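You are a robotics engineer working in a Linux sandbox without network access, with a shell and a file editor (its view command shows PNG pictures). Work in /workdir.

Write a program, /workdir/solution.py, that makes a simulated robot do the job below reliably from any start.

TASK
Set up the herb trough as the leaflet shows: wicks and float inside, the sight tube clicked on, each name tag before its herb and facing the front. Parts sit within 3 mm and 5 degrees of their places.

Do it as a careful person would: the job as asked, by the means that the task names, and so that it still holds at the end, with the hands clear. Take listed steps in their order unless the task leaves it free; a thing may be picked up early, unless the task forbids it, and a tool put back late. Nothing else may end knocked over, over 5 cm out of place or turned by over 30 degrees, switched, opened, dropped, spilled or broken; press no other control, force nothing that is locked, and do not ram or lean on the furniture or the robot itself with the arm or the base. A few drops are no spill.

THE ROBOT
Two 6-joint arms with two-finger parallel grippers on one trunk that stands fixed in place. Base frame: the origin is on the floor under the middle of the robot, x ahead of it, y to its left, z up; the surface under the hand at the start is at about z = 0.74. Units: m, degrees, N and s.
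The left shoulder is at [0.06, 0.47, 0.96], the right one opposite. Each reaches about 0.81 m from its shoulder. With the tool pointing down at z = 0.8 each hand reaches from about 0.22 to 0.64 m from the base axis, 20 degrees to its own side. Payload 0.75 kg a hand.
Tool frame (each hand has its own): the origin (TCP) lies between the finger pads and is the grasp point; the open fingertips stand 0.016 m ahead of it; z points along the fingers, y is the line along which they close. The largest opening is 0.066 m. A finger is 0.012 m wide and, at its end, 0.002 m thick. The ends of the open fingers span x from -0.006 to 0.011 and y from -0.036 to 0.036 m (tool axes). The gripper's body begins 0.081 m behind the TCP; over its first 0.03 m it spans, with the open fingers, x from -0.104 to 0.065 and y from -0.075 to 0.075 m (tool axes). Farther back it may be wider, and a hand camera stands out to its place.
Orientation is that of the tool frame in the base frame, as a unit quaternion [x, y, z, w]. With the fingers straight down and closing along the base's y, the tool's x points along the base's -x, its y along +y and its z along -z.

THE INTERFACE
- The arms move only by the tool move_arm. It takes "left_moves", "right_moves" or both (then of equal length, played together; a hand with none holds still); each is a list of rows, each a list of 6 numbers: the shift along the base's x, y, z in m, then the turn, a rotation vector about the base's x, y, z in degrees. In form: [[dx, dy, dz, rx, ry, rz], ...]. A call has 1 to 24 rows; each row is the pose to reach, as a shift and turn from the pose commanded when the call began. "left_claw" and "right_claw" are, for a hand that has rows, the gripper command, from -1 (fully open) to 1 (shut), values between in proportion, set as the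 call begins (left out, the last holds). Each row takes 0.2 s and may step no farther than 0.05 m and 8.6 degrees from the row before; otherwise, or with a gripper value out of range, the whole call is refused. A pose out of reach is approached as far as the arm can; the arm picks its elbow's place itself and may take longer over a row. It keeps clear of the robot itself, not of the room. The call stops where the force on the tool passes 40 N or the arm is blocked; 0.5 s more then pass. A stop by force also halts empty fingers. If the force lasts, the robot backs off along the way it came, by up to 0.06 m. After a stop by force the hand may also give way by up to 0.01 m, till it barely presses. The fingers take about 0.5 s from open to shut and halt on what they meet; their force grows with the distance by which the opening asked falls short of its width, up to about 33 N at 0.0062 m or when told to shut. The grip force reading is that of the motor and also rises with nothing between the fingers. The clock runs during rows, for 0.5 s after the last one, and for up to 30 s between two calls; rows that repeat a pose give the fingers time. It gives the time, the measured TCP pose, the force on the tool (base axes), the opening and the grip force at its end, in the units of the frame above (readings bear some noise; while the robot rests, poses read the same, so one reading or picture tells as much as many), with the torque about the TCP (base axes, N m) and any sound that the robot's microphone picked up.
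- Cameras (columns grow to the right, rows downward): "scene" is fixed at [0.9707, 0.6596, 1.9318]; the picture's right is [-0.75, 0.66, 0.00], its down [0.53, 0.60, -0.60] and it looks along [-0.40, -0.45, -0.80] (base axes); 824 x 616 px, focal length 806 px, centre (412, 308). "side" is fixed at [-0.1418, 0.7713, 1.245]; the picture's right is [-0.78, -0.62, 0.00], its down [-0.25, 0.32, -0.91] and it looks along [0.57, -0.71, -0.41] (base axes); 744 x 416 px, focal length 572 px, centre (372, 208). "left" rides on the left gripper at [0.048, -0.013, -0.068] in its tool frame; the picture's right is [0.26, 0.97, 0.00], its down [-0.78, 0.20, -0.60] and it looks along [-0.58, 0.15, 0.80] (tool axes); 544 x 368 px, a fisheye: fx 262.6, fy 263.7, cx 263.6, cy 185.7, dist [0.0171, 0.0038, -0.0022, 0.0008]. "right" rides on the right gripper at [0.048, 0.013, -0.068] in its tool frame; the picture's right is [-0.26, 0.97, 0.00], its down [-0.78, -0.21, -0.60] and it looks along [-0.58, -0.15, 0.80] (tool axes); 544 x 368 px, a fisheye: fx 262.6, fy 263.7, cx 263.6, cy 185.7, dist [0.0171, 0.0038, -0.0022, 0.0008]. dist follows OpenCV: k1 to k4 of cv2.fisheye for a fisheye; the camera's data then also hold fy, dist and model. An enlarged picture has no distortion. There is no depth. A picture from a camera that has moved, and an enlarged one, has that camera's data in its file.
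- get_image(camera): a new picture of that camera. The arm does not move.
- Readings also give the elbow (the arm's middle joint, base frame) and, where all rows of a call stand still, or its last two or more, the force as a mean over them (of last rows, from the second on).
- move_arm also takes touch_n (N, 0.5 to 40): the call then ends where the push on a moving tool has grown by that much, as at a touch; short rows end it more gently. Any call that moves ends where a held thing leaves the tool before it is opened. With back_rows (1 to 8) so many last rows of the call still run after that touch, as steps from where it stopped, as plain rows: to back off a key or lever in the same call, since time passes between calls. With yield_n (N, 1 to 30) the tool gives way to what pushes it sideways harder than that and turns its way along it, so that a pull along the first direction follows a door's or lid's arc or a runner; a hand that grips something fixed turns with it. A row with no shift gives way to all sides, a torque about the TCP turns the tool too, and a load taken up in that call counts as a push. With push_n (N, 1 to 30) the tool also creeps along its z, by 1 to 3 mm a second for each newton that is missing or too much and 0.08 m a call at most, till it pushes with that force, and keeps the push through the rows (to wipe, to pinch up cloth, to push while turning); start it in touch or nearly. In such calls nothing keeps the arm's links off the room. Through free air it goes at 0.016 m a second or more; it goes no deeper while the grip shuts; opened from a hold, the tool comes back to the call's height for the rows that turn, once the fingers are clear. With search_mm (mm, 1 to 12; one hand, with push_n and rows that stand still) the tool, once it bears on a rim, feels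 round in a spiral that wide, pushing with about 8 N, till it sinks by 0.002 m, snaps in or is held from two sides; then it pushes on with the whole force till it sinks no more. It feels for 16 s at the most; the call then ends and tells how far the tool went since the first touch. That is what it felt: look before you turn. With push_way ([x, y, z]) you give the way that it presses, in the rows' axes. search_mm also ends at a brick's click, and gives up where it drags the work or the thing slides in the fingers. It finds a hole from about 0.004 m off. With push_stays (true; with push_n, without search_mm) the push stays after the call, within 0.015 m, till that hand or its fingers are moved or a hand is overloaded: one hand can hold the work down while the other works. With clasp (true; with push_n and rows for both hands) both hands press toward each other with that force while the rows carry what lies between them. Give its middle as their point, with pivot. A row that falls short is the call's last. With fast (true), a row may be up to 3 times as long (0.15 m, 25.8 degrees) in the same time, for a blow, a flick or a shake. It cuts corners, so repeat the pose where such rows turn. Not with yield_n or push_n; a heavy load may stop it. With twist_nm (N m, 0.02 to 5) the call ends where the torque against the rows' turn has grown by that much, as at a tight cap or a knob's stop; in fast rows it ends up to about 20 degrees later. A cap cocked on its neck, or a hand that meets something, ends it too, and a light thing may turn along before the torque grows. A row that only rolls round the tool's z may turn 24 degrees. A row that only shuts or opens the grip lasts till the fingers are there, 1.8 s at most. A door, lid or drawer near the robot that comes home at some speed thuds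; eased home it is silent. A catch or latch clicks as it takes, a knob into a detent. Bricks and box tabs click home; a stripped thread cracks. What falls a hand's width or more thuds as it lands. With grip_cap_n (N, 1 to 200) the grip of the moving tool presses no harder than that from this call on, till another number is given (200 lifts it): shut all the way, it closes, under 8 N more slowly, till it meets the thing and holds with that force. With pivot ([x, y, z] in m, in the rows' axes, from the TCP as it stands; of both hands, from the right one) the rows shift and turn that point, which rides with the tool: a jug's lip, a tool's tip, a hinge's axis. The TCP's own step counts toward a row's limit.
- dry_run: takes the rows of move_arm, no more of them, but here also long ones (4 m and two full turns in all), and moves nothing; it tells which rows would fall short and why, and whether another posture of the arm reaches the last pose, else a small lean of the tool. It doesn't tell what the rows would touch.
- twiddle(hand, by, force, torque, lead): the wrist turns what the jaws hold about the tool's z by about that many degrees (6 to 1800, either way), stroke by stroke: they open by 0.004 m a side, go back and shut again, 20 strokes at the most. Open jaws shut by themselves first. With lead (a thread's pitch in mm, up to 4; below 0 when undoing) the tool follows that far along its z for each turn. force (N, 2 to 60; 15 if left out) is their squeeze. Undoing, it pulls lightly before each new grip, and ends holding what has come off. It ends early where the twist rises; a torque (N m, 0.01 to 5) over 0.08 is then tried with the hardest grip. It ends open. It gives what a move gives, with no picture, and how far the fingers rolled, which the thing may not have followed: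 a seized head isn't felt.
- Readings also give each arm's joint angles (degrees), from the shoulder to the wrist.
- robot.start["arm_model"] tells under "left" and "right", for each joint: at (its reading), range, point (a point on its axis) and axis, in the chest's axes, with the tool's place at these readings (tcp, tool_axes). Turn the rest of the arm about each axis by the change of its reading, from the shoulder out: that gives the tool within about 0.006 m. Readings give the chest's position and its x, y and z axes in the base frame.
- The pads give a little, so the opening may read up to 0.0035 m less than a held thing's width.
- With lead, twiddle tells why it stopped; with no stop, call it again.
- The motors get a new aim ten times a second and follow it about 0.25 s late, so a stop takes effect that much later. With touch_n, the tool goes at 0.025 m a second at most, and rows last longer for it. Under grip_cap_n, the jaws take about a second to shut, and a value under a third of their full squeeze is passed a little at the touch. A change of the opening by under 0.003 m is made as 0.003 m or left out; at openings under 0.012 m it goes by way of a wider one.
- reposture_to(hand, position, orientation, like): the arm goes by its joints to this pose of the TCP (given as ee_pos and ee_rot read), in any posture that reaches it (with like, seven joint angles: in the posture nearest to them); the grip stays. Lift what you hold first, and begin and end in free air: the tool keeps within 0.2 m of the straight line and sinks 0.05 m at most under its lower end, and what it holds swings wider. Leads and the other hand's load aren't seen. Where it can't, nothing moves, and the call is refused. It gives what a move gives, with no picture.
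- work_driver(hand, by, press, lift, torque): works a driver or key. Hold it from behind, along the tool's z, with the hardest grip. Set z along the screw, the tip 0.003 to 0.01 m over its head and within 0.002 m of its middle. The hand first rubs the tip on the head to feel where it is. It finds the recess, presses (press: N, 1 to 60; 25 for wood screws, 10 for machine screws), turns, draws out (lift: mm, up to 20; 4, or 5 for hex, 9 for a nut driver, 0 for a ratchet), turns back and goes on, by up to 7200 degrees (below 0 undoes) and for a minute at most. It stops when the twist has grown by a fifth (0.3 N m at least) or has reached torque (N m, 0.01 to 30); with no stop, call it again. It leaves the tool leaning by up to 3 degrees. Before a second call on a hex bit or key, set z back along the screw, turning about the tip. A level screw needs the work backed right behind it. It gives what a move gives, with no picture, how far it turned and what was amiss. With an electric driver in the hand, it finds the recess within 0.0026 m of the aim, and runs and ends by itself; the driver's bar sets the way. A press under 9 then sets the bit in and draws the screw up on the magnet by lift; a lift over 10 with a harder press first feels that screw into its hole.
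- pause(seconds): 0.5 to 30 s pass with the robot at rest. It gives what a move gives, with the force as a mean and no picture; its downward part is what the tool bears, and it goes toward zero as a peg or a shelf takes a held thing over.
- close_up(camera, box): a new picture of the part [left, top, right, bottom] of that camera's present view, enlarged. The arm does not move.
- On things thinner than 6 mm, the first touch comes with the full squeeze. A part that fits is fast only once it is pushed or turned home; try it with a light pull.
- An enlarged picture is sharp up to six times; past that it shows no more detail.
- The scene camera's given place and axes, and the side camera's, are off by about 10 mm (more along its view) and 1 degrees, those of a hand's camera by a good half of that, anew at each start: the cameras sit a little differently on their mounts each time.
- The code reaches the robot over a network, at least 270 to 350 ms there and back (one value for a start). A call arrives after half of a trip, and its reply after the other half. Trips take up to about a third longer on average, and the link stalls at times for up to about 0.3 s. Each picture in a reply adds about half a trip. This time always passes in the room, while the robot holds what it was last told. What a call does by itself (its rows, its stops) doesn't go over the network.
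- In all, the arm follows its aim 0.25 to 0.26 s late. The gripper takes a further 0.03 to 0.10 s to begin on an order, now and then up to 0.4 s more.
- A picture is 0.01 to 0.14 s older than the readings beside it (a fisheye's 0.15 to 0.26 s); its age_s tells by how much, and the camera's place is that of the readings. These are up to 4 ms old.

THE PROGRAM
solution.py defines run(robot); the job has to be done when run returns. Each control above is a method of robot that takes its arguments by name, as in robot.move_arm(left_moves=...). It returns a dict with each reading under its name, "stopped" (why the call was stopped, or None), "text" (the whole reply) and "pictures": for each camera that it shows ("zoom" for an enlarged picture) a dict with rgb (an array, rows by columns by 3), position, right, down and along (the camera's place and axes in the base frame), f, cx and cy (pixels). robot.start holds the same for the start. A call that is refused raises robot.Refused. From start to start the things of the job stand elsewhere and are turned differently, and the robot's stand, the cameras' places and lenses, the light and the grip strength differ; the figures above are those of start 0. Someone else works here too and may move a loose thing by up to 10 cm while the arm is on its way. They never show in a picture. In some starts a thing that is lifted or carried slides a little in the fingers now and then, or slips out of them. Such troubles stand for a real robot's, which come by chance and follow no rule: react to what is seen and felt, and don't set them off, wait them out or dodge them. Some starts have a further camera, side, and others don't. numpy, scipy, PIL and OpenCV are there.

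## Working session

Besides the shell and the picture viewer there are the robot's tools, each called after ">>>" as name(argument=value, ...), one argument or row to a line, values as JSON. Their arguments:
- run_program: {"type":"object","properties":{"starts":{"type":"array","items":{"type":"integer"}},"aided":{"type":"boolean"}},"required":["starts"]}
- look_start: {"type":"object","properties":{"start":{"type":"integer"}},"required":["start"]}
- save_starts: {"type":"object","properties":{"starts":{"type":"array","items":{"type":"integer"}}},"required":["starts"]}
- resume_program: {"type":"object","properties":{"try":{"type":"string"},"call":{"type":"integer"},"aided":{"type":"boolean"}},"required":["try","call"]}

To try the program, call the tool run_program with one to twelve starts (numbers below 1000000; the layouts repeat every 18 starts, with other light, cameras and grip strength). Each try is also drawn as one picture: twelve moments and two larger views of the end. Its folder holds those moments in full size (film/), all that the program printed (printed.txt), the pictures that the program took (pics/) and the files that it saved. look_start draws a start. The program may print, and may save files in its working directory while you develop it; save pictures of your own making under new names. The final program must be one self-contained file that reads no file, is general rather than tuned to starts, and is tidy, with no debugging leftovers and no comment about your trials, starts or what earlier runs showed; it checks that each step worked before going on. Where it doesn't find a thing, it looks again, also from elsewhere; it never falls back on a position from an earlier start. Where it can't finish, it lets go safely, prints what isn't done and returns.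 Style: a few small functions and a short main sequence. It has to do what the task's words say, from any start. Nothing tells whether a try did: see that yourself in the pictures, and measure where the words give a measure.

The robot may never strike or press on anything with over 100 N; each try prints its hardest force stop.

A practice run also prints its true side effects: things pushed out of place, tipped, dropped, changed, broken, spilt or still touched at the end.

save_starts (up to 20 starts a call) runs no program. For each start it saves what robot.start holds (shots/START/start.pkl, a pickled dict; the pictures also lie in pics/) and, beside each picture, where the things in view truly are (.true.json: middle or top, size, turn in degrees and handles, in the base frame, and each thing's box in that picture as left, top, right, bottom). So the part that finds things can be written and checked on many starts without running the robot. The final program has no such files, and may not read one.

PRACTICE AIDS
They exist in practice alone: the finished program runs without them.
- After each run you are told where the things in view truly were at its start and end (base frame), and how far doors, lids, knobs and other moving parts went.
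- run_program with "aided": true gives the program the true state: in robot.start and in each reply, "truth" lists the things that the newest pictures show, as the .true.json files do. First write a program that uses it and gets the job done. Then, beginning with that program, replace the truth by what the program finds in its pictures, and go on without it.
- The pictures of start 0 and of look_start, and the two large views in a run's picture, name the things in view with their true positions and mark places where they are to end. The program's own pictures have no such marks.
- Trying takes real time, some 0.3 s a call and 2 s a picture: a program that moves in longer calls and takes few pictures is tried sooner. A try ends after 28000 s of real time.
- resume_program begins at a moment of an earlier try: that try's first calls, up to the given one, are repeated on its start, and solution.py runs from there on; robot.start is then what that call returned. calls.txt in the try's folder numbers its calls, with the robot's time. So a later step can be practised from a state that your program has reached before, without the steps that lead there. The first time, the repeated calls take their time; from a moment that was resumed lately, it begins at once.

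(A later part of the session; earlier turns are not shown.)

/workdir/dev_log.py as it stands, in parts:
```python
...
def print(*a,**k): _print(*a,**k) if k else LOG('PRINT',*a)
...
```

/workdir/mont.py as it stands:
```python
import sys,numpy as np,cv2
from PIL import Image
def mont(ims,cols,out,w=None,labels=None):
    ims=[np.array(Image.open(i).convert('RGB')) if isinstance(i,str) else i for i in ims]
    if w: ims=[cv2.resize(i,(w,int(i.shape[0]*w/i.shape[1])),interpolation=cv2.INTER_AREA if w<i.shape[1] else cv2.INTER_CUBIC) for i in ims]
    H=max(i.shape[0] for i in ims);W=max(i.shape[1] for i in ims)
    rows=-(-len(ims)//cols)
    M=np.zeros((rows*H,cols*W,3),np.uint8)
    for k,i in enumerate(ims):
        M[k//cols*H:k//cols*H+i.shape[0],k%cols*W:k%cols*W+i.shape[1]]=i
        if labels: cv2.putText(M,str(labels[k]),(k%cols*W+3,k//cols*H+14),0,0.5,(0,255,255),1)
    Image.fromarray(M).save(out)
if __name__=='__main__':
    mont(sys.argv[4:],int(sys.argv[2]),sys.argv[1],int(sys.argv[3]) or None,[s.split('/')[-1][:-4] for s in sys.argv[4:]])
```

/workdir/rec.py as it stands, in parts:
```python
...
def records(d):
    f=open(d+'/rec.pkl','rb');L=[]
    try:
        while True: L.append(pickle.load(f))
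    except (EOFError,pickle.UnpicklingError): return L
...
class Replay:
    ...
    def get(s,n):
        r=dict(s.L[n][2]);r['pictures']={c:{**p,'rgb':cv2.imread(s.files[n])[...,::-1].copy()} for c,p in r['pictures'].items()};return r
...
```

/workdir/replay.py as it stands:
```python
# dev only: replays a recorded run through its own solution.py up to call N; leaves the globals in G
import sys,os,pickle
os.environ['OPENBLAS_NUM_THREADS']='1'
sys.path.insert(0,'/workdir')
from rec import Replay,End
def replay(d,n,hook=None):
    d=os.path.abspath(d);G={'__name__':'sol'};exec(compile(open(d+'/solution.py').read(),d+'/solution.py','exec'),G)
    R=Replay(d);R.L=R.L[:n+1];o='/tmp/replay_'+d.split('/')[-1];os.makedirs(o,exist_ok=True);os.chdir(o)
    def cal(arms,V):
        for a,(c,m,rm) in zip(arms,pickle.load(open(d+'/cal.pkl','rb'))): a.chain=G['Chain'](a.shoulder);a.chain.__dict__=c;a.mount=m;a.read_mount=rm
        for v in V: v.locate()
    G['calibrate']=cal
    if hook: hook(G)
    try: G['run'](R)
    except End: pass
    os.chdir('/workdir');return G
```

```bash
cd /workdir; cat src/35_arm.py src/60_clutter.py src/65_plan.py
```

```text
# ---------------------------------------------------------------- moving an arm

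ROW_UNITS = np.array([1, 1, 1, DEG, DEG, DEG])
REST = (0.28, 0.40, 1.02, 0, 0)
SURVEY = [(0.27, 0.42, 1.02, 20, -12), (0.40, 0.40, 1.02, 55, 3), (0.55, 0.42, 1.01, 20, 0), (0.44, 0.34, 0.96, -30, -15),
          (0.57, 0.28, 1.00, -20, 8), (0.40, 0.22, 0.96, 25, 15), (0.27, 0.22, 1.02, -40, -15), (0.27, 0.04, 1.00, -15, -8),
          (0.38, 0.02, 0.95, -95, 20), (0.44, 0.06, 1.00, 0, 15), (0.55, 0.06, 0.97, -45, 28), (0.55, 0.13, 1.00, -80, 27),
          (0.52, 0.26, 0.95, 50, 35), (0.52, 0.36, 0.94, -10, 37)]


class Arm:
    """One arm. Its commands lead the wanted joint angles by what weight and friction take away."""
    FRICTION = np.array([0.20, 0.70, 0.42, 0.13, 0.13, 0.26]) * DEG
    SOFTNESS = np.array([0.165, 0.165, 0.165, 0.55, 0.55, 0.55]) * DEG  # for each N m

    def __init__(self, robot, name):
        self.robot, self.name, self.reading = robot, name, robot.start
        self.side = 1 if name == 'left' else -1
        self.shoulder = np.add(robot.start['arm_model'][name]['point'][1], robot.start['chest position'])
        self.nominal = self.chain = Chain(self.shoulder)
        self.lens = robot.start['pictures'][name]
        self.read_mount = self.mount = inv(self.read_pose()) @ reported_camera(self.lens)
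        self.command = shift(self.holding_command()[:3, 3]) @ turn('y', np.pi)  # the pose from which rows count
        self.friction = self.FRICTION
        self.load = self.hold = None  # the part in the hand, and its pose in the tool's frame
        self.tried = []  # the tool poses that the present step has used so far

    def read_pose(self):
        pose = shift(self.reading[self.name + '_ee_pos'])
        pose[:3, :3] = Rotation.from_quat(self.reading[self.name + '_ee_rot']).as_matrix()
        return pose

    @property
    def joints(self):
        return self.nominal.joints(self.read_pose())

    @property
    def tool(self):
        return self.chain.tool(self.joints)

    @property
    def gap(self):
        return self.reading[self.name + '_finger_gap']

    def posture(self, x, y, z, heading, lean):
        """Joint angles for a tool pose given for the left arm (angles in degrees), mirrored for the right one."""
        pose = shift([x, self.side * y, z]) @ turn('z', self.side * heading * DEG) @ turn('y', np.pi - lean * DEG)
        return self.chain.joints(pose)

    def sag(self, joints, push=0):
        """How far each joint gives under the arm's weight while the tool pushes down with that force."""
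        nudged = joints + 1e-4 * np.eye(7, 6)
        tool = self.nominal.tool(nudged)
        energy = 8.9 * self.nominal.elbow(nudged)[:, 2, 3] + 10.8 * tool[:, 2] @ [-0.007, 0, -0.139, 1]
        energy -= push * tool[:, 2, 3]
        return self.SOFTNESS * (energy[:6] - energy[6]) / 1e-4

    def holding_command(self, push=0):
        """The command by which the robot keeps the arm where it is, as it does after a stop."""
        return self.nominal.tool(self.joints + 0.8 * self.sag(self.joints, push))

    def order(self, rows, **options):
        """Gives the robot one move; returns why it was cut short, if it was."""
        try:
            self.reading = self.robot.move_arm(**{self.name + '_moves': rows}, **options)
        except self.robot.Refused as refusal:
            raise Failed(f'a move of the {self.name} arm was refused: {refusal}') from None
        text, part = self.reading['text'], self.load
        stop = self.reading['stopped'] or 'out of reach' * ('out of reach' in text)
        self.command = self.holding_command() if stop else moved(self.command, np.multiply(rows[-1], ROW_UNITS))
        if part and any('snap' in line or 'click' in line for line in text.splitlines() if line.startswith('heard')):
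            part.fast = True
        if part and ('left the tool' in stop or self.gap < MM):
            part.pose, self.load = self.tool @ self.hold, None
            part.pose[2, 3] = BOARD
            raise Failed(f'the {part.name} slipped from the fingers')
        return stop

    def send(self, poses, **options):
        for first in range(0, len(poses), 24):
            stop = self.order([(difference(self.command, pose) / ROW_UNITS).tolist() for pose in poses[first:first + 24]], **options)
            if stop:
                raise Failed(f'the {self.name} arm was stopped: {stop}')

    def feel(self, force):
        """Feels round for the opening under the load, and pushes it in with that force."""
        if not self.order([[0] * 6] * 3, push_n=force, search_mm=5, push_way=[0, 0, -1]):
            self.command = self.holding_command(push=8)
        DEBUG('feel', self)

    def follow(self, path, speed=0.18, push=0, gap=None, start=None):
        """Moves through a list of joint angles, and ends pushing down with the given force."""
        aims, before, way = [], self.joints if start is None else start, np.zeros(6)
        for joints in path:
            if abs(joints - before).max() > 0:
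                way = np.clip((joints - before) / (0.06 * DEG), -1, 1) ** 3
            lead = way * self.friction
            between = self.subdivide(before, joints, speed * 0.2)
            aims += [step + self.sag(step) + lead for step in between]
            before = joints
        aims += [joints + self.sag(joints, force) + lead for force in np.linspace(0, push, 2 + int(push / 3))[1:]]
        aims = [self.nominal.joints(self.command)] + aims
        poses = self.nominal.tool(np.concatenate([self.subdivide(a, b, 0.048, 8.4) for a, b in zip(aims, aims[1:])]))
        self.send(poses, **({} if gap is None else {self.name + '_claw': 1 - 2 * gap / WIDEST}))
        return way

    def subdivide(self, start, end, length, degrees=7):
        for count in itertools.count(1):
            steps = np.linspace(start, end, count + 1)
            change = np.diff(self.nominal.tool(steps), axis=0)
            turned = np.linalg.norm(change[:, :3, :3], axis=(1, 2)).max() / np.sqrt(2)
            if norm(change[:, :3, 3]).max() < length and turned < degrees * DEG:
                return steps[1:]

    def glide(self, path, **options):
        """Follows a path through free air, and learns from where it ends how far each joint trails."""
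        way = np.trunc(self.follow(path, **options))
        short = np.clip(path[-1] - self.joints, -DEG, DEG) * abs(way)
        self.friction = np.clip(self.friction + 0.2 * way * short, 0.5 * self.FRICTION, 1.3 * self.FRICTION + 0.1 * DEG)
        self.command = self.nominal.tool(self.nominal.joints(self.command) - 0.28 * short)

    def line(self, goal):
        """Joint angles along the straight way from here to a tool pose."""
        start = self.tool
        step = difference(start, goal)
        shares = np.linspace(0, 1, 2 + int(norm(step[:3]) / 0.02))[1:]
        path = self.chain.joints(np.array([moved(start, share * step) for share in shares]))
        if not self.chain.allows(path, slack=5 * DEG).all():
            raise Failed(f'the {self.name} arm does not reach there')
        return path

    def settle(self, goal, point, across, upward, angle=1.2 * DEG, rounds=7):
        """Brings a point that rides with the tool to its place; the wrist, having least friction, does the last bit."""
        tolerance = np.array([across, across, upward, angle, angle, angle])

        def error(joints):
            return difference(self.chain.tool(joints) @ shift(point), goal @ shift(point)) / tolerance

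        for _ in range(rounds):
            now = self.joints
            if abs(error(now)).max() < 1:
                break
            wrist = now + np.r_[0, 0, 0, solve(lambda x: 3 * error(now + np.r_[0, 0, 0, x * DEG]), np.zeros(3), 2) * DEG]
            self.glide([wrist if abs(error(wrist)).max() < 0.9 else self.chain.joints(goal)])

    def lower(self, goal):
        """Goes straight down in short steps, to a tool pose or till the load bears on something."""
        top = max((self.tool - goal)[2, 3], 0)
        heights = np.linspace(top, 0, 2 + int(top / (5 * MM)))
        path = self.chain.joints(shift(heights[:, None] * Z) @ goal)
        for start, joints, height in zip(path, path[1:], heights[1:]):
            self.follow([joints], speed=0.03, start=start)
            DEBUG('lower', (self.tool - goal)[2, 3] - height)
            if (self.tool - goal)[2, 3] > height + 5 * MM:
                break

    def set_gap(self, gap, **options):
        self.send([self.command] * 4, **{self.name + '_claw': 1 - 2 * gap / WIDEST}, **options)

    def look(self, points=None):
        """An enlarged picture round some points, or a wide one."""
        centre, half = np.array([self.lens['cx'], 0]), 175
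        if points is not None:
            local = apply(inv(self.tool @ self.mount), points)
            pixels = unit(local[:, :2]) * np.arccos(unit(local)[:, 2:]) * self.lens['f']
            pixels = np.clip(pixels + [self.lens['cx'], self.lens['cy']], 0, self.lens['rgb'].shape[1::-1])
            centre, half = (pixels.min(0) + pixels.max(0)) / 2, np.clip(np.ptp(pixels, axis=0).max() / 2 + 15, 50, half)
        centre = np.clip(centre, half, np.array(self.lens['rgb'].shape[1::-1]) - half)
        box = np.r_[centre - half, centre + half].astype(int).tolist()
        return View(self, self.robot.close_up(camera=self.name, box=box)['pictures']['zoom'])


# ---------------------------------------------------------------- what else is on the table

class Clutter:
    """Everything that is neither wood nor a part of the job, and where the table is bare."""
    CELL = 6 * MM

    def __init__(self, views, parts):
        _, wood, seen = Voxels.tally(views, parts, 'wood')
        filled = np.cumprod(seen // 4 >= wood, 2).sum(2) * (seen[..., 0] > 1)
        filled = ndimage.grey_closing(ndimage.median_filter(filled, 3)[::2, ::2], 9)
        filled[filled == Voxels.SIZE[2]] = 60
        xs, ys = (Voxels.ORIGIN[k] + np.arange(2 * Voxels.SIZE[k]) * self.CELL / 4 for k in (0, 1))
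        spots = grid(xs[::4], ys[::4], [TABLE])
        for part in parts:
            if isinstance(part, Trough):
                filled *= part.pieces[0].distance(apply(inv(part.pose), spots)).reshape(filled.shape) > 0.01
        for row, x in enumerate(xs[::4]):  # what faces the robot is low or, like the leaflet, leans back
            filled[row] = np.minimum(filled[row], filled[row - 1] + 3) * (x > 0.2)
        self.distances = (ndimage.distance_transform_edt(np.arange(70) >= filled[..., None]) - 0.5) * self.CELL
        wooden = np.flatnonzero((wood[..., 0] > 0.6 * seen[..., 0]).sum(0) > 30)
        self.sides = ys[2 * wooden[[0, -1]]] + [-0.08, 0.08]  # beyond the table's ends there may be unseen walls
        table, board = (self.agreement(views, xs, ys, height)[::4, ::4] for height in (TABLE, BOARD))
        bare = spots[ndimage.distance_transform_edt((table > board) & (table > 0.1)).ravel() * self.CELL > 0.03]
        edges = ConvexHull(bare[:, :2]).equations
        self.bare_spots = bare[(bare[:, :2] @ edges[:, :2].T + edges[:, 2]).max(1) < -0.05]

    @staticmethod
    def agreement(views, xs, ys, height):
        """How alike the grain is in all views, if it lies at that height."""
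        total = squares = count = 0
        for view in views:
            detail, usable = np.clip(grain(view, xs, ys, height), -2, 2)
            total, squares, count = total + detail, squares + detail ** 2, count + usable
        likeness = cv2.blur(total ** 2 - squares, (11, 11)) / cv2.blur(squares * (count - 1) + 2, (11, 11))
        return cv2.GaussianBlur(likeness, (0, 0), 8)

    def distance(self, points):
        mapped = ndimage.map_coordinates(self.distances, (points - Voxels.ORIGIN).T / self.CELL, order=1, mode='nearest')
        return np.min([mapped, points[:, 1] - self.sides[0], self.sides[1] - points[:, 1]], 0)


def body_distance(points):
    """How far each point is from the robot's platform and the feet of its arms."""
    x, y, z = points.T
    foot = np.maximum(np.hypot(x - 0.06, abs(y) - 0.47) - 0.1 + 0.4 * (z - 0.9), z - 1.02)
    return np.minimum(np.maximum(x - 0.19, z - 0.84), foot)


def clearance(points, parts, clutter=None, enough=0.03):
    """How far each point is from the nearest part and, if clutter is given, from that and the robot's body."""
    flat = points.reshape(-1, 3)
    distances = np.full(len(flat), enough)
    if clutter:
        distances = np.min([distances, clutter.distance(flat), body_distance(flat)], 0)
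    for part in parts:
        near = np.flatnonzero(norm(flat - apply(part.pose, part.middle)) < part.radius + enough)
        local = apply(inv(part.pose), flat[near])
        for piece in part.solids if len(near) else []:
            close = ((local > piece.low - enough) & (local < piece.high + enough)).all(1)
            distances[near[close]] = np.minimum(distances[near[close]], piece.distance(local[close]))
    return distances.reshape(points.shape[:-1])


# ---------------------------------------------------------------- planning

Move = collections.namedtuple('Move', 'arm grip start end first_symmetry last_symmetry')


class Place:
    """Where a part can rest: a pose on the table, or one within a host part.

    The part comes straight down from the height of lift, and meets a narrow opening at the height of each gate.
    """

    def __init__(self, offset, host=None, gates=(0.0,), lift=0.03):
        self.offset, self.host, self.gates, self.lift = offset, host, gates, lift

    @property
    def pose(self):
        return self.host.pose @ self.offset if self.host else self.offset

    def holds(self, part):
        local = inv(self.pose) @ part.pose @ part.symmetries
        step = difference(shift(part.middle), local[local.trace(0, 1, 2).argmax()] @ shift(part.middle))
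        DEBUG('holds', part, step)
        return norm(step[:2]) < 3 * MM and abs(step[2]) < 4 * MM and norm(step[3:5]) < part.play and abs(step[5]) < 6 * DEG


def withdrawn(tools, distance):
    """Tool poses raised as steeply as it goes without the fingers brushing what lies between them."""
    closing = tools[..., :3, 1]
    return shift(distance * unit(Z - closing * closing[..., 2:])) @ tools


def posture_cost(arm, tools, lift):
    """How awkward each tool pose is to reach and to rise from; infinite where the arm cannot."""
    costs = np.full(tools.shape[:-2], np.inf)
    likely = (tools[..., 2, 2] < -0.45) & (norm(tools[..., :3, 3] - Chain.HAND * tools[..., :3, 2] - arm.shoulder) < 0.61)
    tools = tools[likely]
    cost = 0.8 * (1 + tools[:, 2, 2]) + abs(tools[:, 2, 1])
    cost += sum(0.6 * np.exp(-(((tools - old) * [2, 2, 2, 12]) ** 2).sum((1, 2))) for old in arm.tried)
    for distance in (0, lift):
        joints = arm.chain.joints(withdrawn(tools, distance))
        spare = np.minimum(joints - Chain.LIMITS[0], Chain.LIMITS[1] - joints).min(1)
        folded = joints[:, 4] + 25 * DEG * np.maximum(-np.cos(joints[:, 5]), 0) > 127 * DEG
        straight = np.maximum(([50, 25] - joints[:, [2, 4]] / DEG) / [13, 25], 0)
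        cost += np.where((spare < 0) | folded, np.inf, 0.2 * np.maximum(1 - spare / (12 * DEG), 0) ** 2 + norm(straight) ** 2)
    costs[likely] = cost
    return costs


def nearness_cost(hand, distances):
    """How risky it is that the points of a hand come that near to something; infinite where it is too near."""
    share = (distances / np.clip((16 * MM - hand[:, 2]) / 8, MM, 10 * MM)).min(-1)
    return np.where(share < 0.45, np.inf, 0.5 * np.maximum(1.8 - share, 0) ** 2)


def hand_sweep(arm, grip, tools, lift):
    """The points of the open hand at each tool pose and on the way up from it."""
    return np.array([carried(withdrawn(tools, distance), hand_points(arm.side, grip.opening)) for distance in (0, lift / 2, lift)])


def plan_moves(part, holds, start, stops, goals, others, clutter):
    """The cost and the moves of the best way to one of the goals, with the part set down at some stops if need be."""
    places = [start, *stops, *goals]
    turned = np.array([part.symmetries @ grip.tool for _, grip in holds])

    @functools.cache
    def stance_cost(*up):
        hands, floor = [hand_points(arm.side, grip.width) for arm, grip in holds], (part.skin @ up).min()
        return np.array([0.5 + grip.cost / 2 + nearness_cost(hand, carried(tools, hand) @ up - floor)
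                         for (_, grip), tools, hand in zip(holds, turned, hands)])

    costs = np.array([stance_cost(*place.pose[2, :3].round(3)) for place in places])
    for (k, place), arm in itertools.product(enumerate(places), {arm for arm, _ in holds}):
        usable = np.isfinite(costs[k]) & [[holder is arm] for holder, _ in holds]
        costs[k, usable] += posture_cost(arm, place.pose @ turned[usable], place.lift)
    least, checked = costs.min(2), set()
    while True:
        total, chain = cheapest_chain(least, len(goals))
        unchecked = {(k, h) for first, h, last in chain for k in (first, last)} - checked
        if not unchecked:
            return total, [Move(*holds[h], places[first], places[last], *part.symmetries[costs[[first, last], h].argmin(1)])
                           for first, h, last in chain]
        for k, h in unchecked:
            (arm, grip), usable = holds[h], np.isfinite(costs[k, h])
            points = hand_sweep(arm, grip, places[k].pose @ turned[h, usable], places[k].lift)
            costs[k, h, usable] += nearness_cost(hand_points(arm.side, grip.opening), clearance(points, others, clutter, 0.02).min(0))
            least[k, h] = costs[k, h].min()
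        checked |= unchecked


def cheapest_chain(costs, goals):
    """Given the cost of each hold (columns) at each place (rows, goals last), the best chain of (place, hold, next place)."""
    totals, chains = np.r_[0, np.full(len(costs) - 1, np.inf)], [[]] * len(costs)
    for _ in range(4):
        taking = totals[:, None] + costs
        leaving = taking.min(0) + costs
        starts, holds, new = taking.argmin(0), leaving.argmin(1), leaving.min(1)
        chains = [chains[starts[h]] + [(starts[h], h, k)] if new[k] < totals[k] else chains[k] for k, h in enumerate(holds)]
        totals = np.minimum(totals, new)
    best = totals[-goals:].argmin() - goals
    return totals[best], chains[best]


def plan_path(arm, start, end, points, parts, clutter):
    """Joint angles that lead the given points of the tool's frame to the end, no higher than it takes to stay clear."""

    def raised(joints, height, inward):
        tool = arm.chain.tool(joints)
        way = Z + inward * unit((arm.shoulder - tool[:3, 3]) * [1, 1, 0])
        return np.clip(arm.chain.joints(shift(height * way) @ tool), *Chain.LIMITS) if height else joints

    heights = sorted(itertools.product((0, 0.04, 0.08, 0.13, 0.2), repeat=2), key=sum)
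    best, best_merit = None, -np.inf
    for detour, (first, second), inward in itertools.product(([], [arm.posture(*REST)]), heights, (0.2, 0.8)):
        path = [start, raised(start, first, inward), *detour, raised(end, second, inward), end]
        steps = np.concatenate([np.linspace(a, b, 2 + int(abs((b - a) * [1, 1, 1, 0.5, 0.5, 0.3]).max() / 0.05))
                                for a, b in zip(path, path[1:])])
        swept = carried(arm.chain.tool(steps), points)
        free = np.minimum(clearance(swept, parts, clutter), swept[..., 2] - BOARD - 0.008)
        wanted = np.minimum(0.03, np.minimum(*[free[k] + 0.1 * norm(swept - swept[k]) for k in (0, -1)]))
        merit = ((free - wanted) / np.maximum(wanted, 4 * MM)).min()
        if merit > best_merit + 0.05:
            best, best_merit = path[1:], merit
        if merit > -0.25:
            break
    if best_merit < -0.9:
        raise Failed(f'no free way was found for the {arm.name} arm')
    return best


def resting_places(part, others, clutter):
    """Free places on the table where the part may be set down."""
    stances, places = [] if isinstance(part, Tag) else [np.eye(4)], []
    if abs(part.pose[2, 2]) < 0.7:
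        stances += list(SPINS[::3] @ max(part.stances[1:], key=lambda stance: stance[2, :3] @ part.pose[2, :3]))
    for stance in stances:
        stance = shift(apply(stance, part.middle) * [-1, -1, 0]) @ stance
        poses = shift(clutter.bare_spots) @ stance
        free = clearance(carried(poses, part.skin[::3]), others, clutter).min(1) > 0.025
        spots = clutter.bare_spots[free & (clutter.bare_spots[:, 0] < 0.7)]
        for region, spacing in ((abs(spots[:, 1]) < 0.2, 0.025), (abs(spots[:, 1]) >= 0.2, 0.06)):
            if region.any():
                chosen = spread_out(spots[region], spacing if stance[2, 2] > 0.5 else 2.5 * spacing)
                places += [Place(shift(spot) @ stance) for spot in chosen]
    return places


def viewpoints(part, arms, others, clutter, count):
    """Arms and tool poses from which a hand camera sees the part well, from different sides."""
    middle, points = apply(part.pose, part.middle), apply(part.pose, part.skin[::1 + len(part.skin) // 30])
    headings, leans, distances = grid(np.arange(0, 360, 30) * DEG, np.arange(-30, 46, 15) * DEG, [0.09, 0.15, 0.24]).T
    tools = shift(middle) @ turn('z', headings) @ turn('y', np.pi - leans)
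    tools = tools @ shift((distances[:, None] + 0.5 * part.radius) * [0.12, 0, -1])
    options = []
    for arm in arms:
        costs = posture_cost(arm, tools, 0) + 4 * distances
        usable = np.isfinite(costs)
        if usable.any():
            usable[usable] = clearance(carried(tools[usable], hand_points(arm.side, WIDEST)), [part, *others], clutter).min(1) > 0.025
        for tool, cost in zip(tools[usable], costs[usable]):
            eye = apply(tool, arm.mount[:3, 3])
            options.append((in_sight(eye, points, others).mean() ** 2 / (1 + cost) + 0.01, unit(eye - middle), arm, tool))
    chosen = []
    while options and len(chosen) < count:
        _, way, *choice = max(options, key=lambda option: option[0])
        chosen.append(choice)
        options = [(merit * min(norm(other - way) / 0.7, 1), other, *rest) for merit, other, *rest in options]
    return sorted(chosen, key=lambda choice: (choice[0].tool[2, 3], choice[0].chain.joints(choice[1])[5]))
```

```bash
cd /workdir; cat src/70_bench.py; cat mv.py tr.py lg.sh; python3 mv.py runs/017_start41 left 180 190; ./lg.sh 017_start41 160 200
```

```text
# ---------------------------------------------------------------- knowing where things are

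class Bench:
    """Both arms, the parts and the clutter between which they move."""

    def __init__(self, robot):
        self.arms = [Arm(robot, 'left'), Arm(robot, 'right')]
        self.trough, self.deck, self.float, self.tube = Trough(), Deck(), Float(), Tube()
        self.pots, self.tags, self.wicks = list(map(Pot, HERBS)), list(map(Tag, HERBS)), [Wick() for _ in HERBS]
        self.parts = [self.trough, self.deck, *self.pots, *self.tags, self.float, self.tube, *self.wicks]
        self.assembly = {self.trough: np.eye(4)}  # the parts that are in place, and their poses on the trough
        self.doubtful, self.views, self.clutter = set(), [], None
        self.surveys, self.pulled = 0, 0.0

    @property
    def host(self):
        """The part by which the trough is best seen and held at present."""
        return self.deck if self.deck in self.assembly else self.trough

    def others(self, *parts):
        return [other for other in self.parts if other not in parts and other.pose is not None]

    def survey(self):
        """Looks over the whole table with both hands, each time from other places, and finds the parts that are missing."""
        self.views = []
        for arm in self.arms:
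            self.park(arm)
        for arm in self.arms:
            for posture in np.add(SURVEY, np.multiply([0, -0.02, 0.005, 12, 0], self.surveys % 3)):
                if not self.surveys or arm.chain.allows(arm.posture(*posture)):
                    arm.glide([arm.posture(*posture)])
                    self.views.append(arm.look())
            arm.glide([arm.posture(*REST)])
        self.surveys += 1
        if self.clutter is None:
            calibrate(self.arms, self.views)
        for part in self.others(*self.assembly):
            if self.follow(part, self.views) < 0.7:
                part.pose = None
        for part in self.parts:
            if part.pose is None and self.search(part) < 0.85 or part.pose is not None and not part.upright:
                self.doubtful.add(part)
        self.clutter = Clutter(self.views, self.others())
        DEBUG('bench', self)

    def inspect(self, part):
        """Takes pictures of the part from close by and from several sides."""
        views = []
        for arm, tool in viewpoints(part, self.arms, self.others(part), self.clutter, 3):
            with contextlib.suppress(Failed):
                self.go(arm, arm.chain.joints(tool), WIDEST)
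                views.append(arm.look())
        self.views += views
        if self.host.pose is not None:
            self.follow(self.host, views)
        return views

    def search(self, part, to_beat=LIKELY):
        """Looks for a better pose of the part in all views that were taken since the last thing was moved."""
        others, supports, before = self.others(part), [TABLE, BOARD + MM] + [BOARD + 8 * MM] * (part is self.deck), part.pose
        if self.deck in others and part.radius < 0.1:
            supports.append(self.deck.pose[2, 3] + 15 * MM)
        if part is self.host:
            others, supports = self.others(*self.assembly), [TABLE + self.assembly[part][2, 3]]
        share = find(part, self.views, others, supports)
        DEBUG('find', part, share)
        if share <= to_beat:
            part.pose = before
            return 0.0
        self.note(part, self.views)
        return share

    def follow(self, part, views, freedom=None):
        """Corrects a resting part's pose; returns how much of its outline the views confirm."""
        before = part.pose
        chosen = best_views(part, views, self.others(part)) if len(views) > 4 else views
        if freedom is None:
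            freedom = slack(1.5, 0.3, 0.2 if part.upright else 1, 0.08 / part.radius)
        share = track(part, chosen, self.others(part), freedom)
        DEBUG('confirm', part, share, difference(before, part.pose), chosen)
        if share:
            self.note(part, views)
        return share

    def note(self, part, views=()):
        """Draws the conclusions from a part's new pose."""
        if part in self.tags:
            face_lettering(part, views, self.others(part))
        if part is self.host:
            origin = part.pose @ inv(self.assembly[part])
            for member, offset in self.assembly.items():
                member.pose = origin @ offset

    def confirm(self, part, view):
        if not self.follow(part, [view]) and len(outline(part, view, self.others(part))[0]) > 15:
            self.doubtful.add(part)
            raise Failed(f'the {part.name} is not where it was expected')

    def examine(self, part):
        """Makes sure of a part's pose from close by, and forgets it if the part is not to be seen thereabouts."""
        for enough in (0.75, 0.7, 0.65):
            share = self.follow(part, self.inspect(part), loose_slack(part))
            if share > enough:
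                return
            if not self.search(part, max(share + 0.05, LIKELY)) and not share:
                break
        part.pose = None

    def update(self, needed):
        """Clears up all doubts about where things are; looks everywhere for one that is gone or needed."""
        for surveys in itertools.count():
            known = self.others()
            for part in known:
                if part in self.doubtful:
                    self.examine(part)
            self.doubtful.clear()
            missing = [part for part in [needed, self.host, *known * (surveys == 0)] if part.pose is None]
            if not missing:
                return
            if surveys == 3 or self.surveys > 7:
                raise Hopeless(f'the {missing[0].name} was not found within reach')
            self.survey()

    def check_hold(self, arm, view):
        """Measures how the part sits in the fingers."""
        part = arm.load
        before = part.pose = view.tool @ arm.hold
        axes = view.tool[:3, :3].T
        steps = np.block([[axes, 0 * axes], [np.cross(axes, part.pose[:3, 3] - apply(view.tool, PAD)), axes]])
        share = track(part, [view], self.others(part), np.diag([1.5 * MM, 0.5 * MM, 1.5 * MM, DEG, 3 * DEG, DEG]) @ steps)
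        DEBUG('hold', part, share, difference(inv(view.tool) @ before, inv(view.tool) @ part.pose), [view])
        arm.hold = inv(view.tool) @ part.pose

    def go(self, arm, joints, gap=None):
        """Takes an arm to a posture by a free way, with the other one at rest; the fingers may open wider on the way."""
        if not arm.chain.allows(joints, slack=3 * DEG):
            raise Failed(f'the {arm.name} arm does not reach there')
        if abs(joints - arm.posture(*REST)).max() > 0:
            self.park(self.arms[arm is self.arms[0]])
            arm.tried.append(arm.chain.tool(joints))
        points = hand_points(arm.side, max(arm.gap, gap or 0))
        if arm.load:
            points = np.r_[points, apply(arm.hold, arm.load.skin)]
        path = plan_path(arm, arm.joints, joints, points, self.others(arm.load), self.clutter)
        arm.glide(path, gap=gap if gap and gap > arm.gap else None)

    def park(self, arm):
        if self.clutter is None:
            arm.glide([arm.posture(*REST)], gap=WIDEST)
        elif abs(arm.joints - arm.posture(*REST)).max() > 0.1 or arm.gap < 0.9 * WIDEST:
            self.go(arm, arm.posture(*REST), WIDEST)
# prints commanded vs measured joints/tool per call
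import sys,pickle,numpy as np
from rec import records
d,side,a,b=sys.argv[1],sys.argv[2],int(sys.argv[3]),int(sys.argv[4])
G={};exec(open('src/10_geometry.py').read(),G);globals().update(G)
L=records(d);S=L[0][2];sh=np.add(S['arm_model'][side]['point'][1],S['chest position']);C=Chain(sh)
def pose(r):
    p=shift(r[side+'_ee_pos']);p[:3,:3]=Rotation.from_quat(r[side+'_ee_rot']).as_matrix();return p
np.set_printoptions(suppress=True,linewidth=200)
for n in range(a,b):
    nm,k,r=L[n]
    if nm!='move_arm' or side+'_moves' not in k: continue
    P=pose(r);rows=np.array(k[side+'_moves'])
    print(n,len(rows),(rows[-1]*[1e3,1e3,1e3,1,1,1]).round(1),(P[:3,3]*1e3).round(1),(C.joints(P)/DEG).round(1),np.round(r[side+'_contact_force']),r['stopped'] or '')
import sys
from rec import records
L=records(sys.argv[1]);last={}
for n in range(int(sys.argv[2]),min(len(L),int(sys.argv[3]))):
    for name in sys.argv[4:]:
        t=[(x['centre'],x.get('yaw'),x.get('tilt')) for x in L[n][2].get('truth') or [] if x['name'].endswith(name)]
        if t and t!=last.get(name): print(n,name,*t);last[name]=t
#!/bin/bash
# lg.sh run from to
awk -v a=$2 -v b=$3 '{n=substr($1,2)+0} /^#/&&n>=a&&n<=b' runs/$1/log.txt | grep -v " text " | sed -E 's/^#([0-9]+) [0-9]+s +/\1 /; s/the .* tool went since the first touch//; s/stopped in row.*hand\)//; s/-0\.0/0/g; s/([ (|-])0\./\1./g; s/ cpu.*//' | cut -c1-${4:-130}
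181 2 [ -1.7  -0.7 -13.4  -0.   -0.4   0.1] [292.5 -34.2 844.2] [-65.4  48.3  55.4   0.5  76.2 -64.5] [ 2. -2.  3.] 
183 2 [ -1.   -0.7 -11.7  -0.1   0.1  -0.2] [292.8 -35.  833.3] [-65.4  49.1  56.    0.4  74.7 -64.6] [ 1. -1.  3.] 
184 2 [ 1.7  1.  -3.5  0.1  0.  -0.1] [292.1 -34.1 829.2] [-65.4  49.1  56.8   0.4  73.9 -64.6] [-1.  2.  3.] 
185 2 [ 0.  -0.  -3.8  0.  -0.   0. ] [292.5 -34.5 826.4] [-65.4  49.5  56.7   0.4  73.7 -64.6] [ 1. -2.  2.] 
186 2 [ 2.6 -2.8 10.9 -1.1 -0.5  0.2] [292.3 -34.  826.4] [-65.4  49.4  56.7   0.5  73.7 -64.6] [-1.  2. -2.] 
187 4 [0. 0. 0. 0. 0. 0.] [292.4 -33.9 828.1] [-65.4  49.4  56.5   0.5  74.1 -64.7] [-3.  7. -1.] 
188 3 [ 0.7 -1.3 42.  -0.8 -0.5 -0. ] [292.2 -33.6 859.1] [-65.4  47.3  54.4   0.5  78.4 -64.6] [-0. -0. -4.] 
160 hold wick 1 .75 (-1.6 .4 3.5|1.3 .1 .8)
160 confirm trough 1 .87 (.6 .3 -.1|0 .0 .0)
161 above (-.2 -.2 15.0|.0 .1 0) [ 13. -12.  -3.]
165 down (-.6 0 -3.7|-.2 .0 -.3) [-4.  2.  4.] -1.6 -1.6 -.1 -.7
169 confirm trough 1 .80 (-.1 -.3 -.1|0 0 .1)
169 confirm wick 1 .94 (.2 -.8 .2|.1 0 -.1)
169 holds wick (.8 .1 .2|.0 .1 -.1)
169 holds wick (.8 .1 .2|.0 .1 -.1)
169 plan float 2.1 l w4 l0/e65>l0/e56 [0.288, 036, .74] r w4 l20/e90>l19/e59 [0.567, -.126, .745]
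172 confirm float 1 .97 (-.1 -.1 -.1|.0 0 .3)
175 at (.1 .1 .8|.2 -.1 -.1) [ 4. -3.  1.]
176 grip gap 3.4 32.0
178 hold float 1 .97 (-.2 -.7 1.2|.3 .2 -.1)
180 hold float 1 .97 (.0 0 .2|0 .3 0)
182 hold float 1 .97 (0 0 .1|.0 .1 0)
183 above (1.3 -.2 4.6|-.1 .0 .2) [ 1. -1.  3.]
185 down (1.0 .4 -2.3|-.1 .0 .2) [ 1. -2.  2.] -.3 .7
189 confirm float 1 .00 (.0 .0 .0|.0 .0 .0)
198 confirm trough 3 .88 (1.3 .9 -.1|.1 -.2 -.3)
198 confirm float 3 .00 (.0 .0 .0|.0 .0 .0)
198 find float .50 None
```

```bash
cd /workdir; python3 tr.py runs/017_start41 170 192 float; ls runs/017_start41/pics | sed -n 1,400p | grep -E "^(17[0-9]|18[0-9]|19[0-9])" | head -30; ls runs/017_start41/film; python3 - <<'E'
from rec import records
L=records('runs/017_start41')
for n in (185,186,187,188):
    print(n,L[n][0],{k:v for k,v in L[n][1].items() if 'moves' not in k});print(L[n][2]['text'][:900]);print([x for x in L[n][2].get('truth') or [] if 'float' in x['name']])
E
```

```text
170 float ([0.534, 0.229, 0.793], 91.0, 0)
176 float ([0.535, 0.229, 0.793], 91.0, 0)
177 float ([0.535, 0.229, 0.824], 91.0, 0)
179 float ([0.29, -0.035, 0.816], 113.0, 0)
181 float ([0.291, -0.034, 0.802], 113.0, 0)
183 float ([0.291, -0.035, 0.791], 113.0, 0)
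184 float ([0.29, -0.034, 0.787], 113.0, 0)
185 float ([0.291, -0.035, 0.784], 113.0, 0)
186 float ([0.29, -0.034, 0.784], 113.0, 0)
187 float ([0.169, -0.017, 0.086], 103.0, 41)
179_zoom.json
179_zoom.png
181_zoom.json
181_zoom.png
187_zoom.json
187_zoom.png
189_zoom.json
189_zoom.png
191_zoom.json
191_zoom.png
00_0s.png
01_27s.png
02_68s.png
03_96s.png
04_154s.png
05_196s.png
06_274s.png
07_340s.png
08_423s.png
09_533s.png
10_748s.png
11_878s.png
185 move_arm {}
time_s: 370.4
left_ee_pos: [0.2925, -0.0345, 0.8264]
left_ee_rot: [0.008, 1.0, 0.0, 0.004]
left_contact_force: [1.2, -1.5, 2.0]
left_moment: [0.05, 0.05, -0.03]
left_finger_gap: 0.0034
left_grip_force: 31.8
left_joint angles: [65.4, 49.4, 0.0, 56.8, -0.4, 73.6, 64.6]
left_elbow: [0.1709, 0.2278, 1.1099]
right_ee_pos: [0.2857, -0.404, 1.0229]
right_ee_rot: [-0.051, 0.998, -0.021, 0.016]
right_contact_force: [0.4, 0.1, 0.3]
right_moment: [0.0, 0.0, 0.02]
right_finger_gap: 0.066
right_grip_force: 0.0
right_joint angles: [18.7, -23.8, 0.0, 120.8, -2.8, 82.0, 13.2]
right_elbow: [-0.0031, -0.4911, 1.258]
left joints allow a turn about the tool's z of: [240.0, -110.0]
chest position: [0.0, 0.0001, 0.9599]
chest axes: [[1.0, 0.0, 0.0], [0.0, 1.0, 0.0], [0.0, 0.0, 1.0]]
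[{'name': 'gauge float', 'centre': [0.291, -0.035, 0.784], 'size': [0.026, 0.026, 0.088], 'yaw': 113.0, 'tilt': 0, 'foot_top_z': [0.74, 0.828]}]
186 move_arm {}
time_s: 371.7
left_ee_pos: [0.2923, -0.034, 0.8264]
left_ee_rot: [0.008, 1.0, 0.001, 0.004]
left_contact_force: [-1.1, 1.8, -2.0]
left_moment: [-0.12, 0.02, 0.07]
left_finger_gap: 0.0034
left_grip_force: 31.9
left_joint angles: [65.4, 49.4, 0.0, 56.8, -0.4, 73.7, 64.6]
left_elbow: [0.1709, 0.2278, 1.1099]
right_ee_pos: [0.2857, -0.404, 1.0229]
right_ee_rot: [-0.051, 0.998, -0.021, 0.016]
right_contact_force: [0.0, -0.8, 0.1]
right_moment: [-0.01, 0.05, 0.01]
right_finger_gap: 0.066
right_grip_force: 0.1
right_joint angles: [18.7, -23.8, 0.0, 120.8, -2.8, 82.0, 13.2]
right_elbow: [-0.0031, -0.4911, 1.258]
left joints allow a turn about the tool's z of: [240.0, -110.0]
chest position: [0.0, 0.0001, 0.9599]
chest axes: [[1.0, 0.0, 0.0], [0.0, 1.0, 0.0], [0.0, 0.0, 1.0]]
[{'name': 'gauge float', 'centre': [0.29, -0.034, 0.784], 'size': [0.026, 0.026, 0.088], 'yaw': 113.0, 'tilt': 0, 'foot_top_z': [0.74, 0.828]}]
187 move_arm {'left_claw': 0.5}
time_s: 373.5
left_ee_pos: [0.2924, -0.0339, 0.8281]
left_ee_rot: [0.008, 1.0, 0.002, 0.004]
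left_contact_force: [-2.7, 6.9, -0.7]
left_mean force: [-3.18, 6.27, -1.07]
left_moment: [-0.12, 0.0, 0.04]
left_finger_gap: 0.0164
left_grip_force: 0.2
left_joint angles: [65.4, 49.4, 0.0, 56.5, -0.4, 74.2, 64.6]
left_elbow: [0.1709, 0.2278, 1.1099]
right_ee_pos: [0.2857, -0.404, 1.0229]
right_ee_rot: [-0.051, 0.998, -0.021, 0.016]
right_contact_force: [0.2, -0.4, -0.4]
right_mean force: [0.34, -0.02, -0.22]
right_moment: [0.01, -0.04, 0.02]
right_finger_gap: 0.066
right_grip_force: 0.0
right_joint angles: [18.7, -23.8, 0.0, 120.8, -2.8, 82.0, 13.2]
right_elbow: [-0.0031, -0.4911, 1.258]
left joints allow a turn about the tool's z of: [240.0, -110.0]
chest position: [0.0, 0.0001, 0.9599]
chest axes: [[1.0, 0.0, 0.0], [0.0, 1.0, 0.0], [0.0, 0.0, 1.0]]
heard: thud
[{'name': 'gauge float', 'centre': [0.169, -0.017, 0.086], 'size': [0.026, 0.026, 0.088], 'yaw': 103.0, 'tilt': 41, 'foot_top_z': [0.041, 0.131]}]
188 move_arm {}
time_s: 375.0
left_ee_pos: [0.2922, -0.0336, 0.8591]
left_ee_rot: [0.008, 1.0, 0.002, 0.004]
left_contact_force: [-0.3, -0.4, -3.7]
left_moment: [-0.08, -0.06, 0.03]
left_finger_gap: 0.0164
left_grip_force: 0.1
left_joint angles: [65.4, 47.3, 0.0, 54.4, -0.4, 78.3, 64.6]
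left_elbow: [0.169, 0.2329, 1.1201]
right_ee_pos: [0.2857, -0.404, 1.0229]
right_ee_rot: [-0.051, 0.998, -0.021, 0.016]
right_contact_force: [0.8, 0.9, 0.4]
right_moment: [-0.04, 0.01, -0.03]
right_finger_gap: 0.066
right_grip_force: 0.0
right_joint angles: [18.7, -23.8, 0.0, 120.8, -2.8, 82.0, 13.2]
right_elbow: [-0.0031, -0.4911, 1.258]
left joints allow a turn about the tool's z of: [240.0, -110.0]
chest position: [0.0, 0.0001, 0.9599]
chest axes: [[1.0, 0.0, 0.0], [0.0, 1.0, 0.0], [0.0, 0.0, 1.0]]
[{'name': 'gauge float', 'centre': [0.169, -0.017, 0.086], 'size': [0.026, 0.026, 0.088], 'yaw': 103.0, 'tilt': 41, 'foot_top_z': [0.041, 0.131]}]
```

```bash
cd /workdir; python3 mont.py /tmp/m.png 2 700 runs/017_start41/film/07_340s.png runs/017_start41/pics/181_zoom.png runs/017_start41/pics/187_zoom.png runs/017_start41/pics/189_zoom.png; cat t_why2.py; cat t_bare.py
```

```text
import sys,pickle
from replay import *
G=replay(sys.argv[1],int(sys.argv[2]));globals().update({k:v for k,v in G.items() if k[0]!='_' and k!='print'});b=G['_D']['b']
for p in b.parts: print(p.name,None if p.pose is None else p.pose[:3,3].round(3),None if p.pose is None else p.pose[2,:3].round(3))
wicks = sorted(b.wicks, key=lambda wick: np.inf if wick.pose is None else wick.pose[0, 3] + (not wick.upright))
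sockets = [seat(b.trough, at, 5, [11], 80) for at in reversed(POT_PLACES)]
def costs(part,place,others,clutter):
    out=[]
    for arm in b.arms:
        best=[np.inf]*3
        for grip in part.grips:
            T=place.pose@part.symmetries@grip.tool;c=posture_cost(arm,T,place.lift);u=np.isfinite(c)
            best[0]=min(best[0],c.min())
            if u.any():
                pts=hand_sweep(arm,grip,T[u],place.lift);h=hand_points(arm.side,grip.opening)
                best[1]=min(best[1],(c[u]+nearness_cost(h,clearance(pts,others,None,.02).min(0))).min())
                best[2]=min(best[2],(c[u]+nearness_cost(h,clearance(pts,others,clutter,.02).min(0))).min())
        out.append(np.round(best,1))
    return out
for w in wicks: print('wick',w.pose[:3,3].round(3),costs(w,Place(w.pose),b.others(w),b.clutter))
for s in sockets: print('socket',s.pose[:3,3].round(3),costs(wicks[0],s,b.others(wicks[0]),b.clutter))
H=(b.clutter.distances<0).sum(2);im=cv2.applyColorMap(np.clip(H*10,0,255).astype(np.uint8),cv2.COLORMAP_JET)[::-1,::-1];im=cv2.resize(im,None,fx=4,fy=4,interpolation=cv2.INTER_NEAREST)
for p in b.others():
    for q in apply(p.pose,p.skin):
        i,j=(q[:2]-Voxels.ORIGIN[:2])/.006;cv2.circle(im,(int((H.shape[1]-.5-j)*4),int((H.shape[0]-.5-i)*4)),1,(255,255,255),-1)
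cv2.imwrite('/tmp/cl.png',im)
from t_hard import *
ims=[]
for s in map(int,sys.argv[1:]):
    arms,V,P,C=setup(s);xs,ys=np.arange(.16,.8,.002),np.arange(-.7,.62,.002);G=grid(xs,ys,[TABLE]);S=[]
    for v in V:
        px=v.pixels(G).reshape(len(xs),len(ys),2);c=v.colours(px).astype(np.float32);c[~v.frames(px)|(v.depth(G).reshape(px.shape[:2])<.05)]=np.nan;S.append(c)
    im=np.nan_to_num(np.nanmean(S,0)).astype(np.uint8);m=np.zeros(im.shape[:2],np.uint8)
    for p in C.bare_spots: cv2.circle(m,(int((p[1]+.7)/.002),int((p[0]-.16)/.002)),2,1,-1)
    m=cv2.erode(m,np.ones((3,3)));im[(m-cv2.erode(m,np.ones((3,3))))>0]=(0,0,255);ims.append(im)
mont(ims,2,'v/bare.png',None,sys.argv[1:])
```

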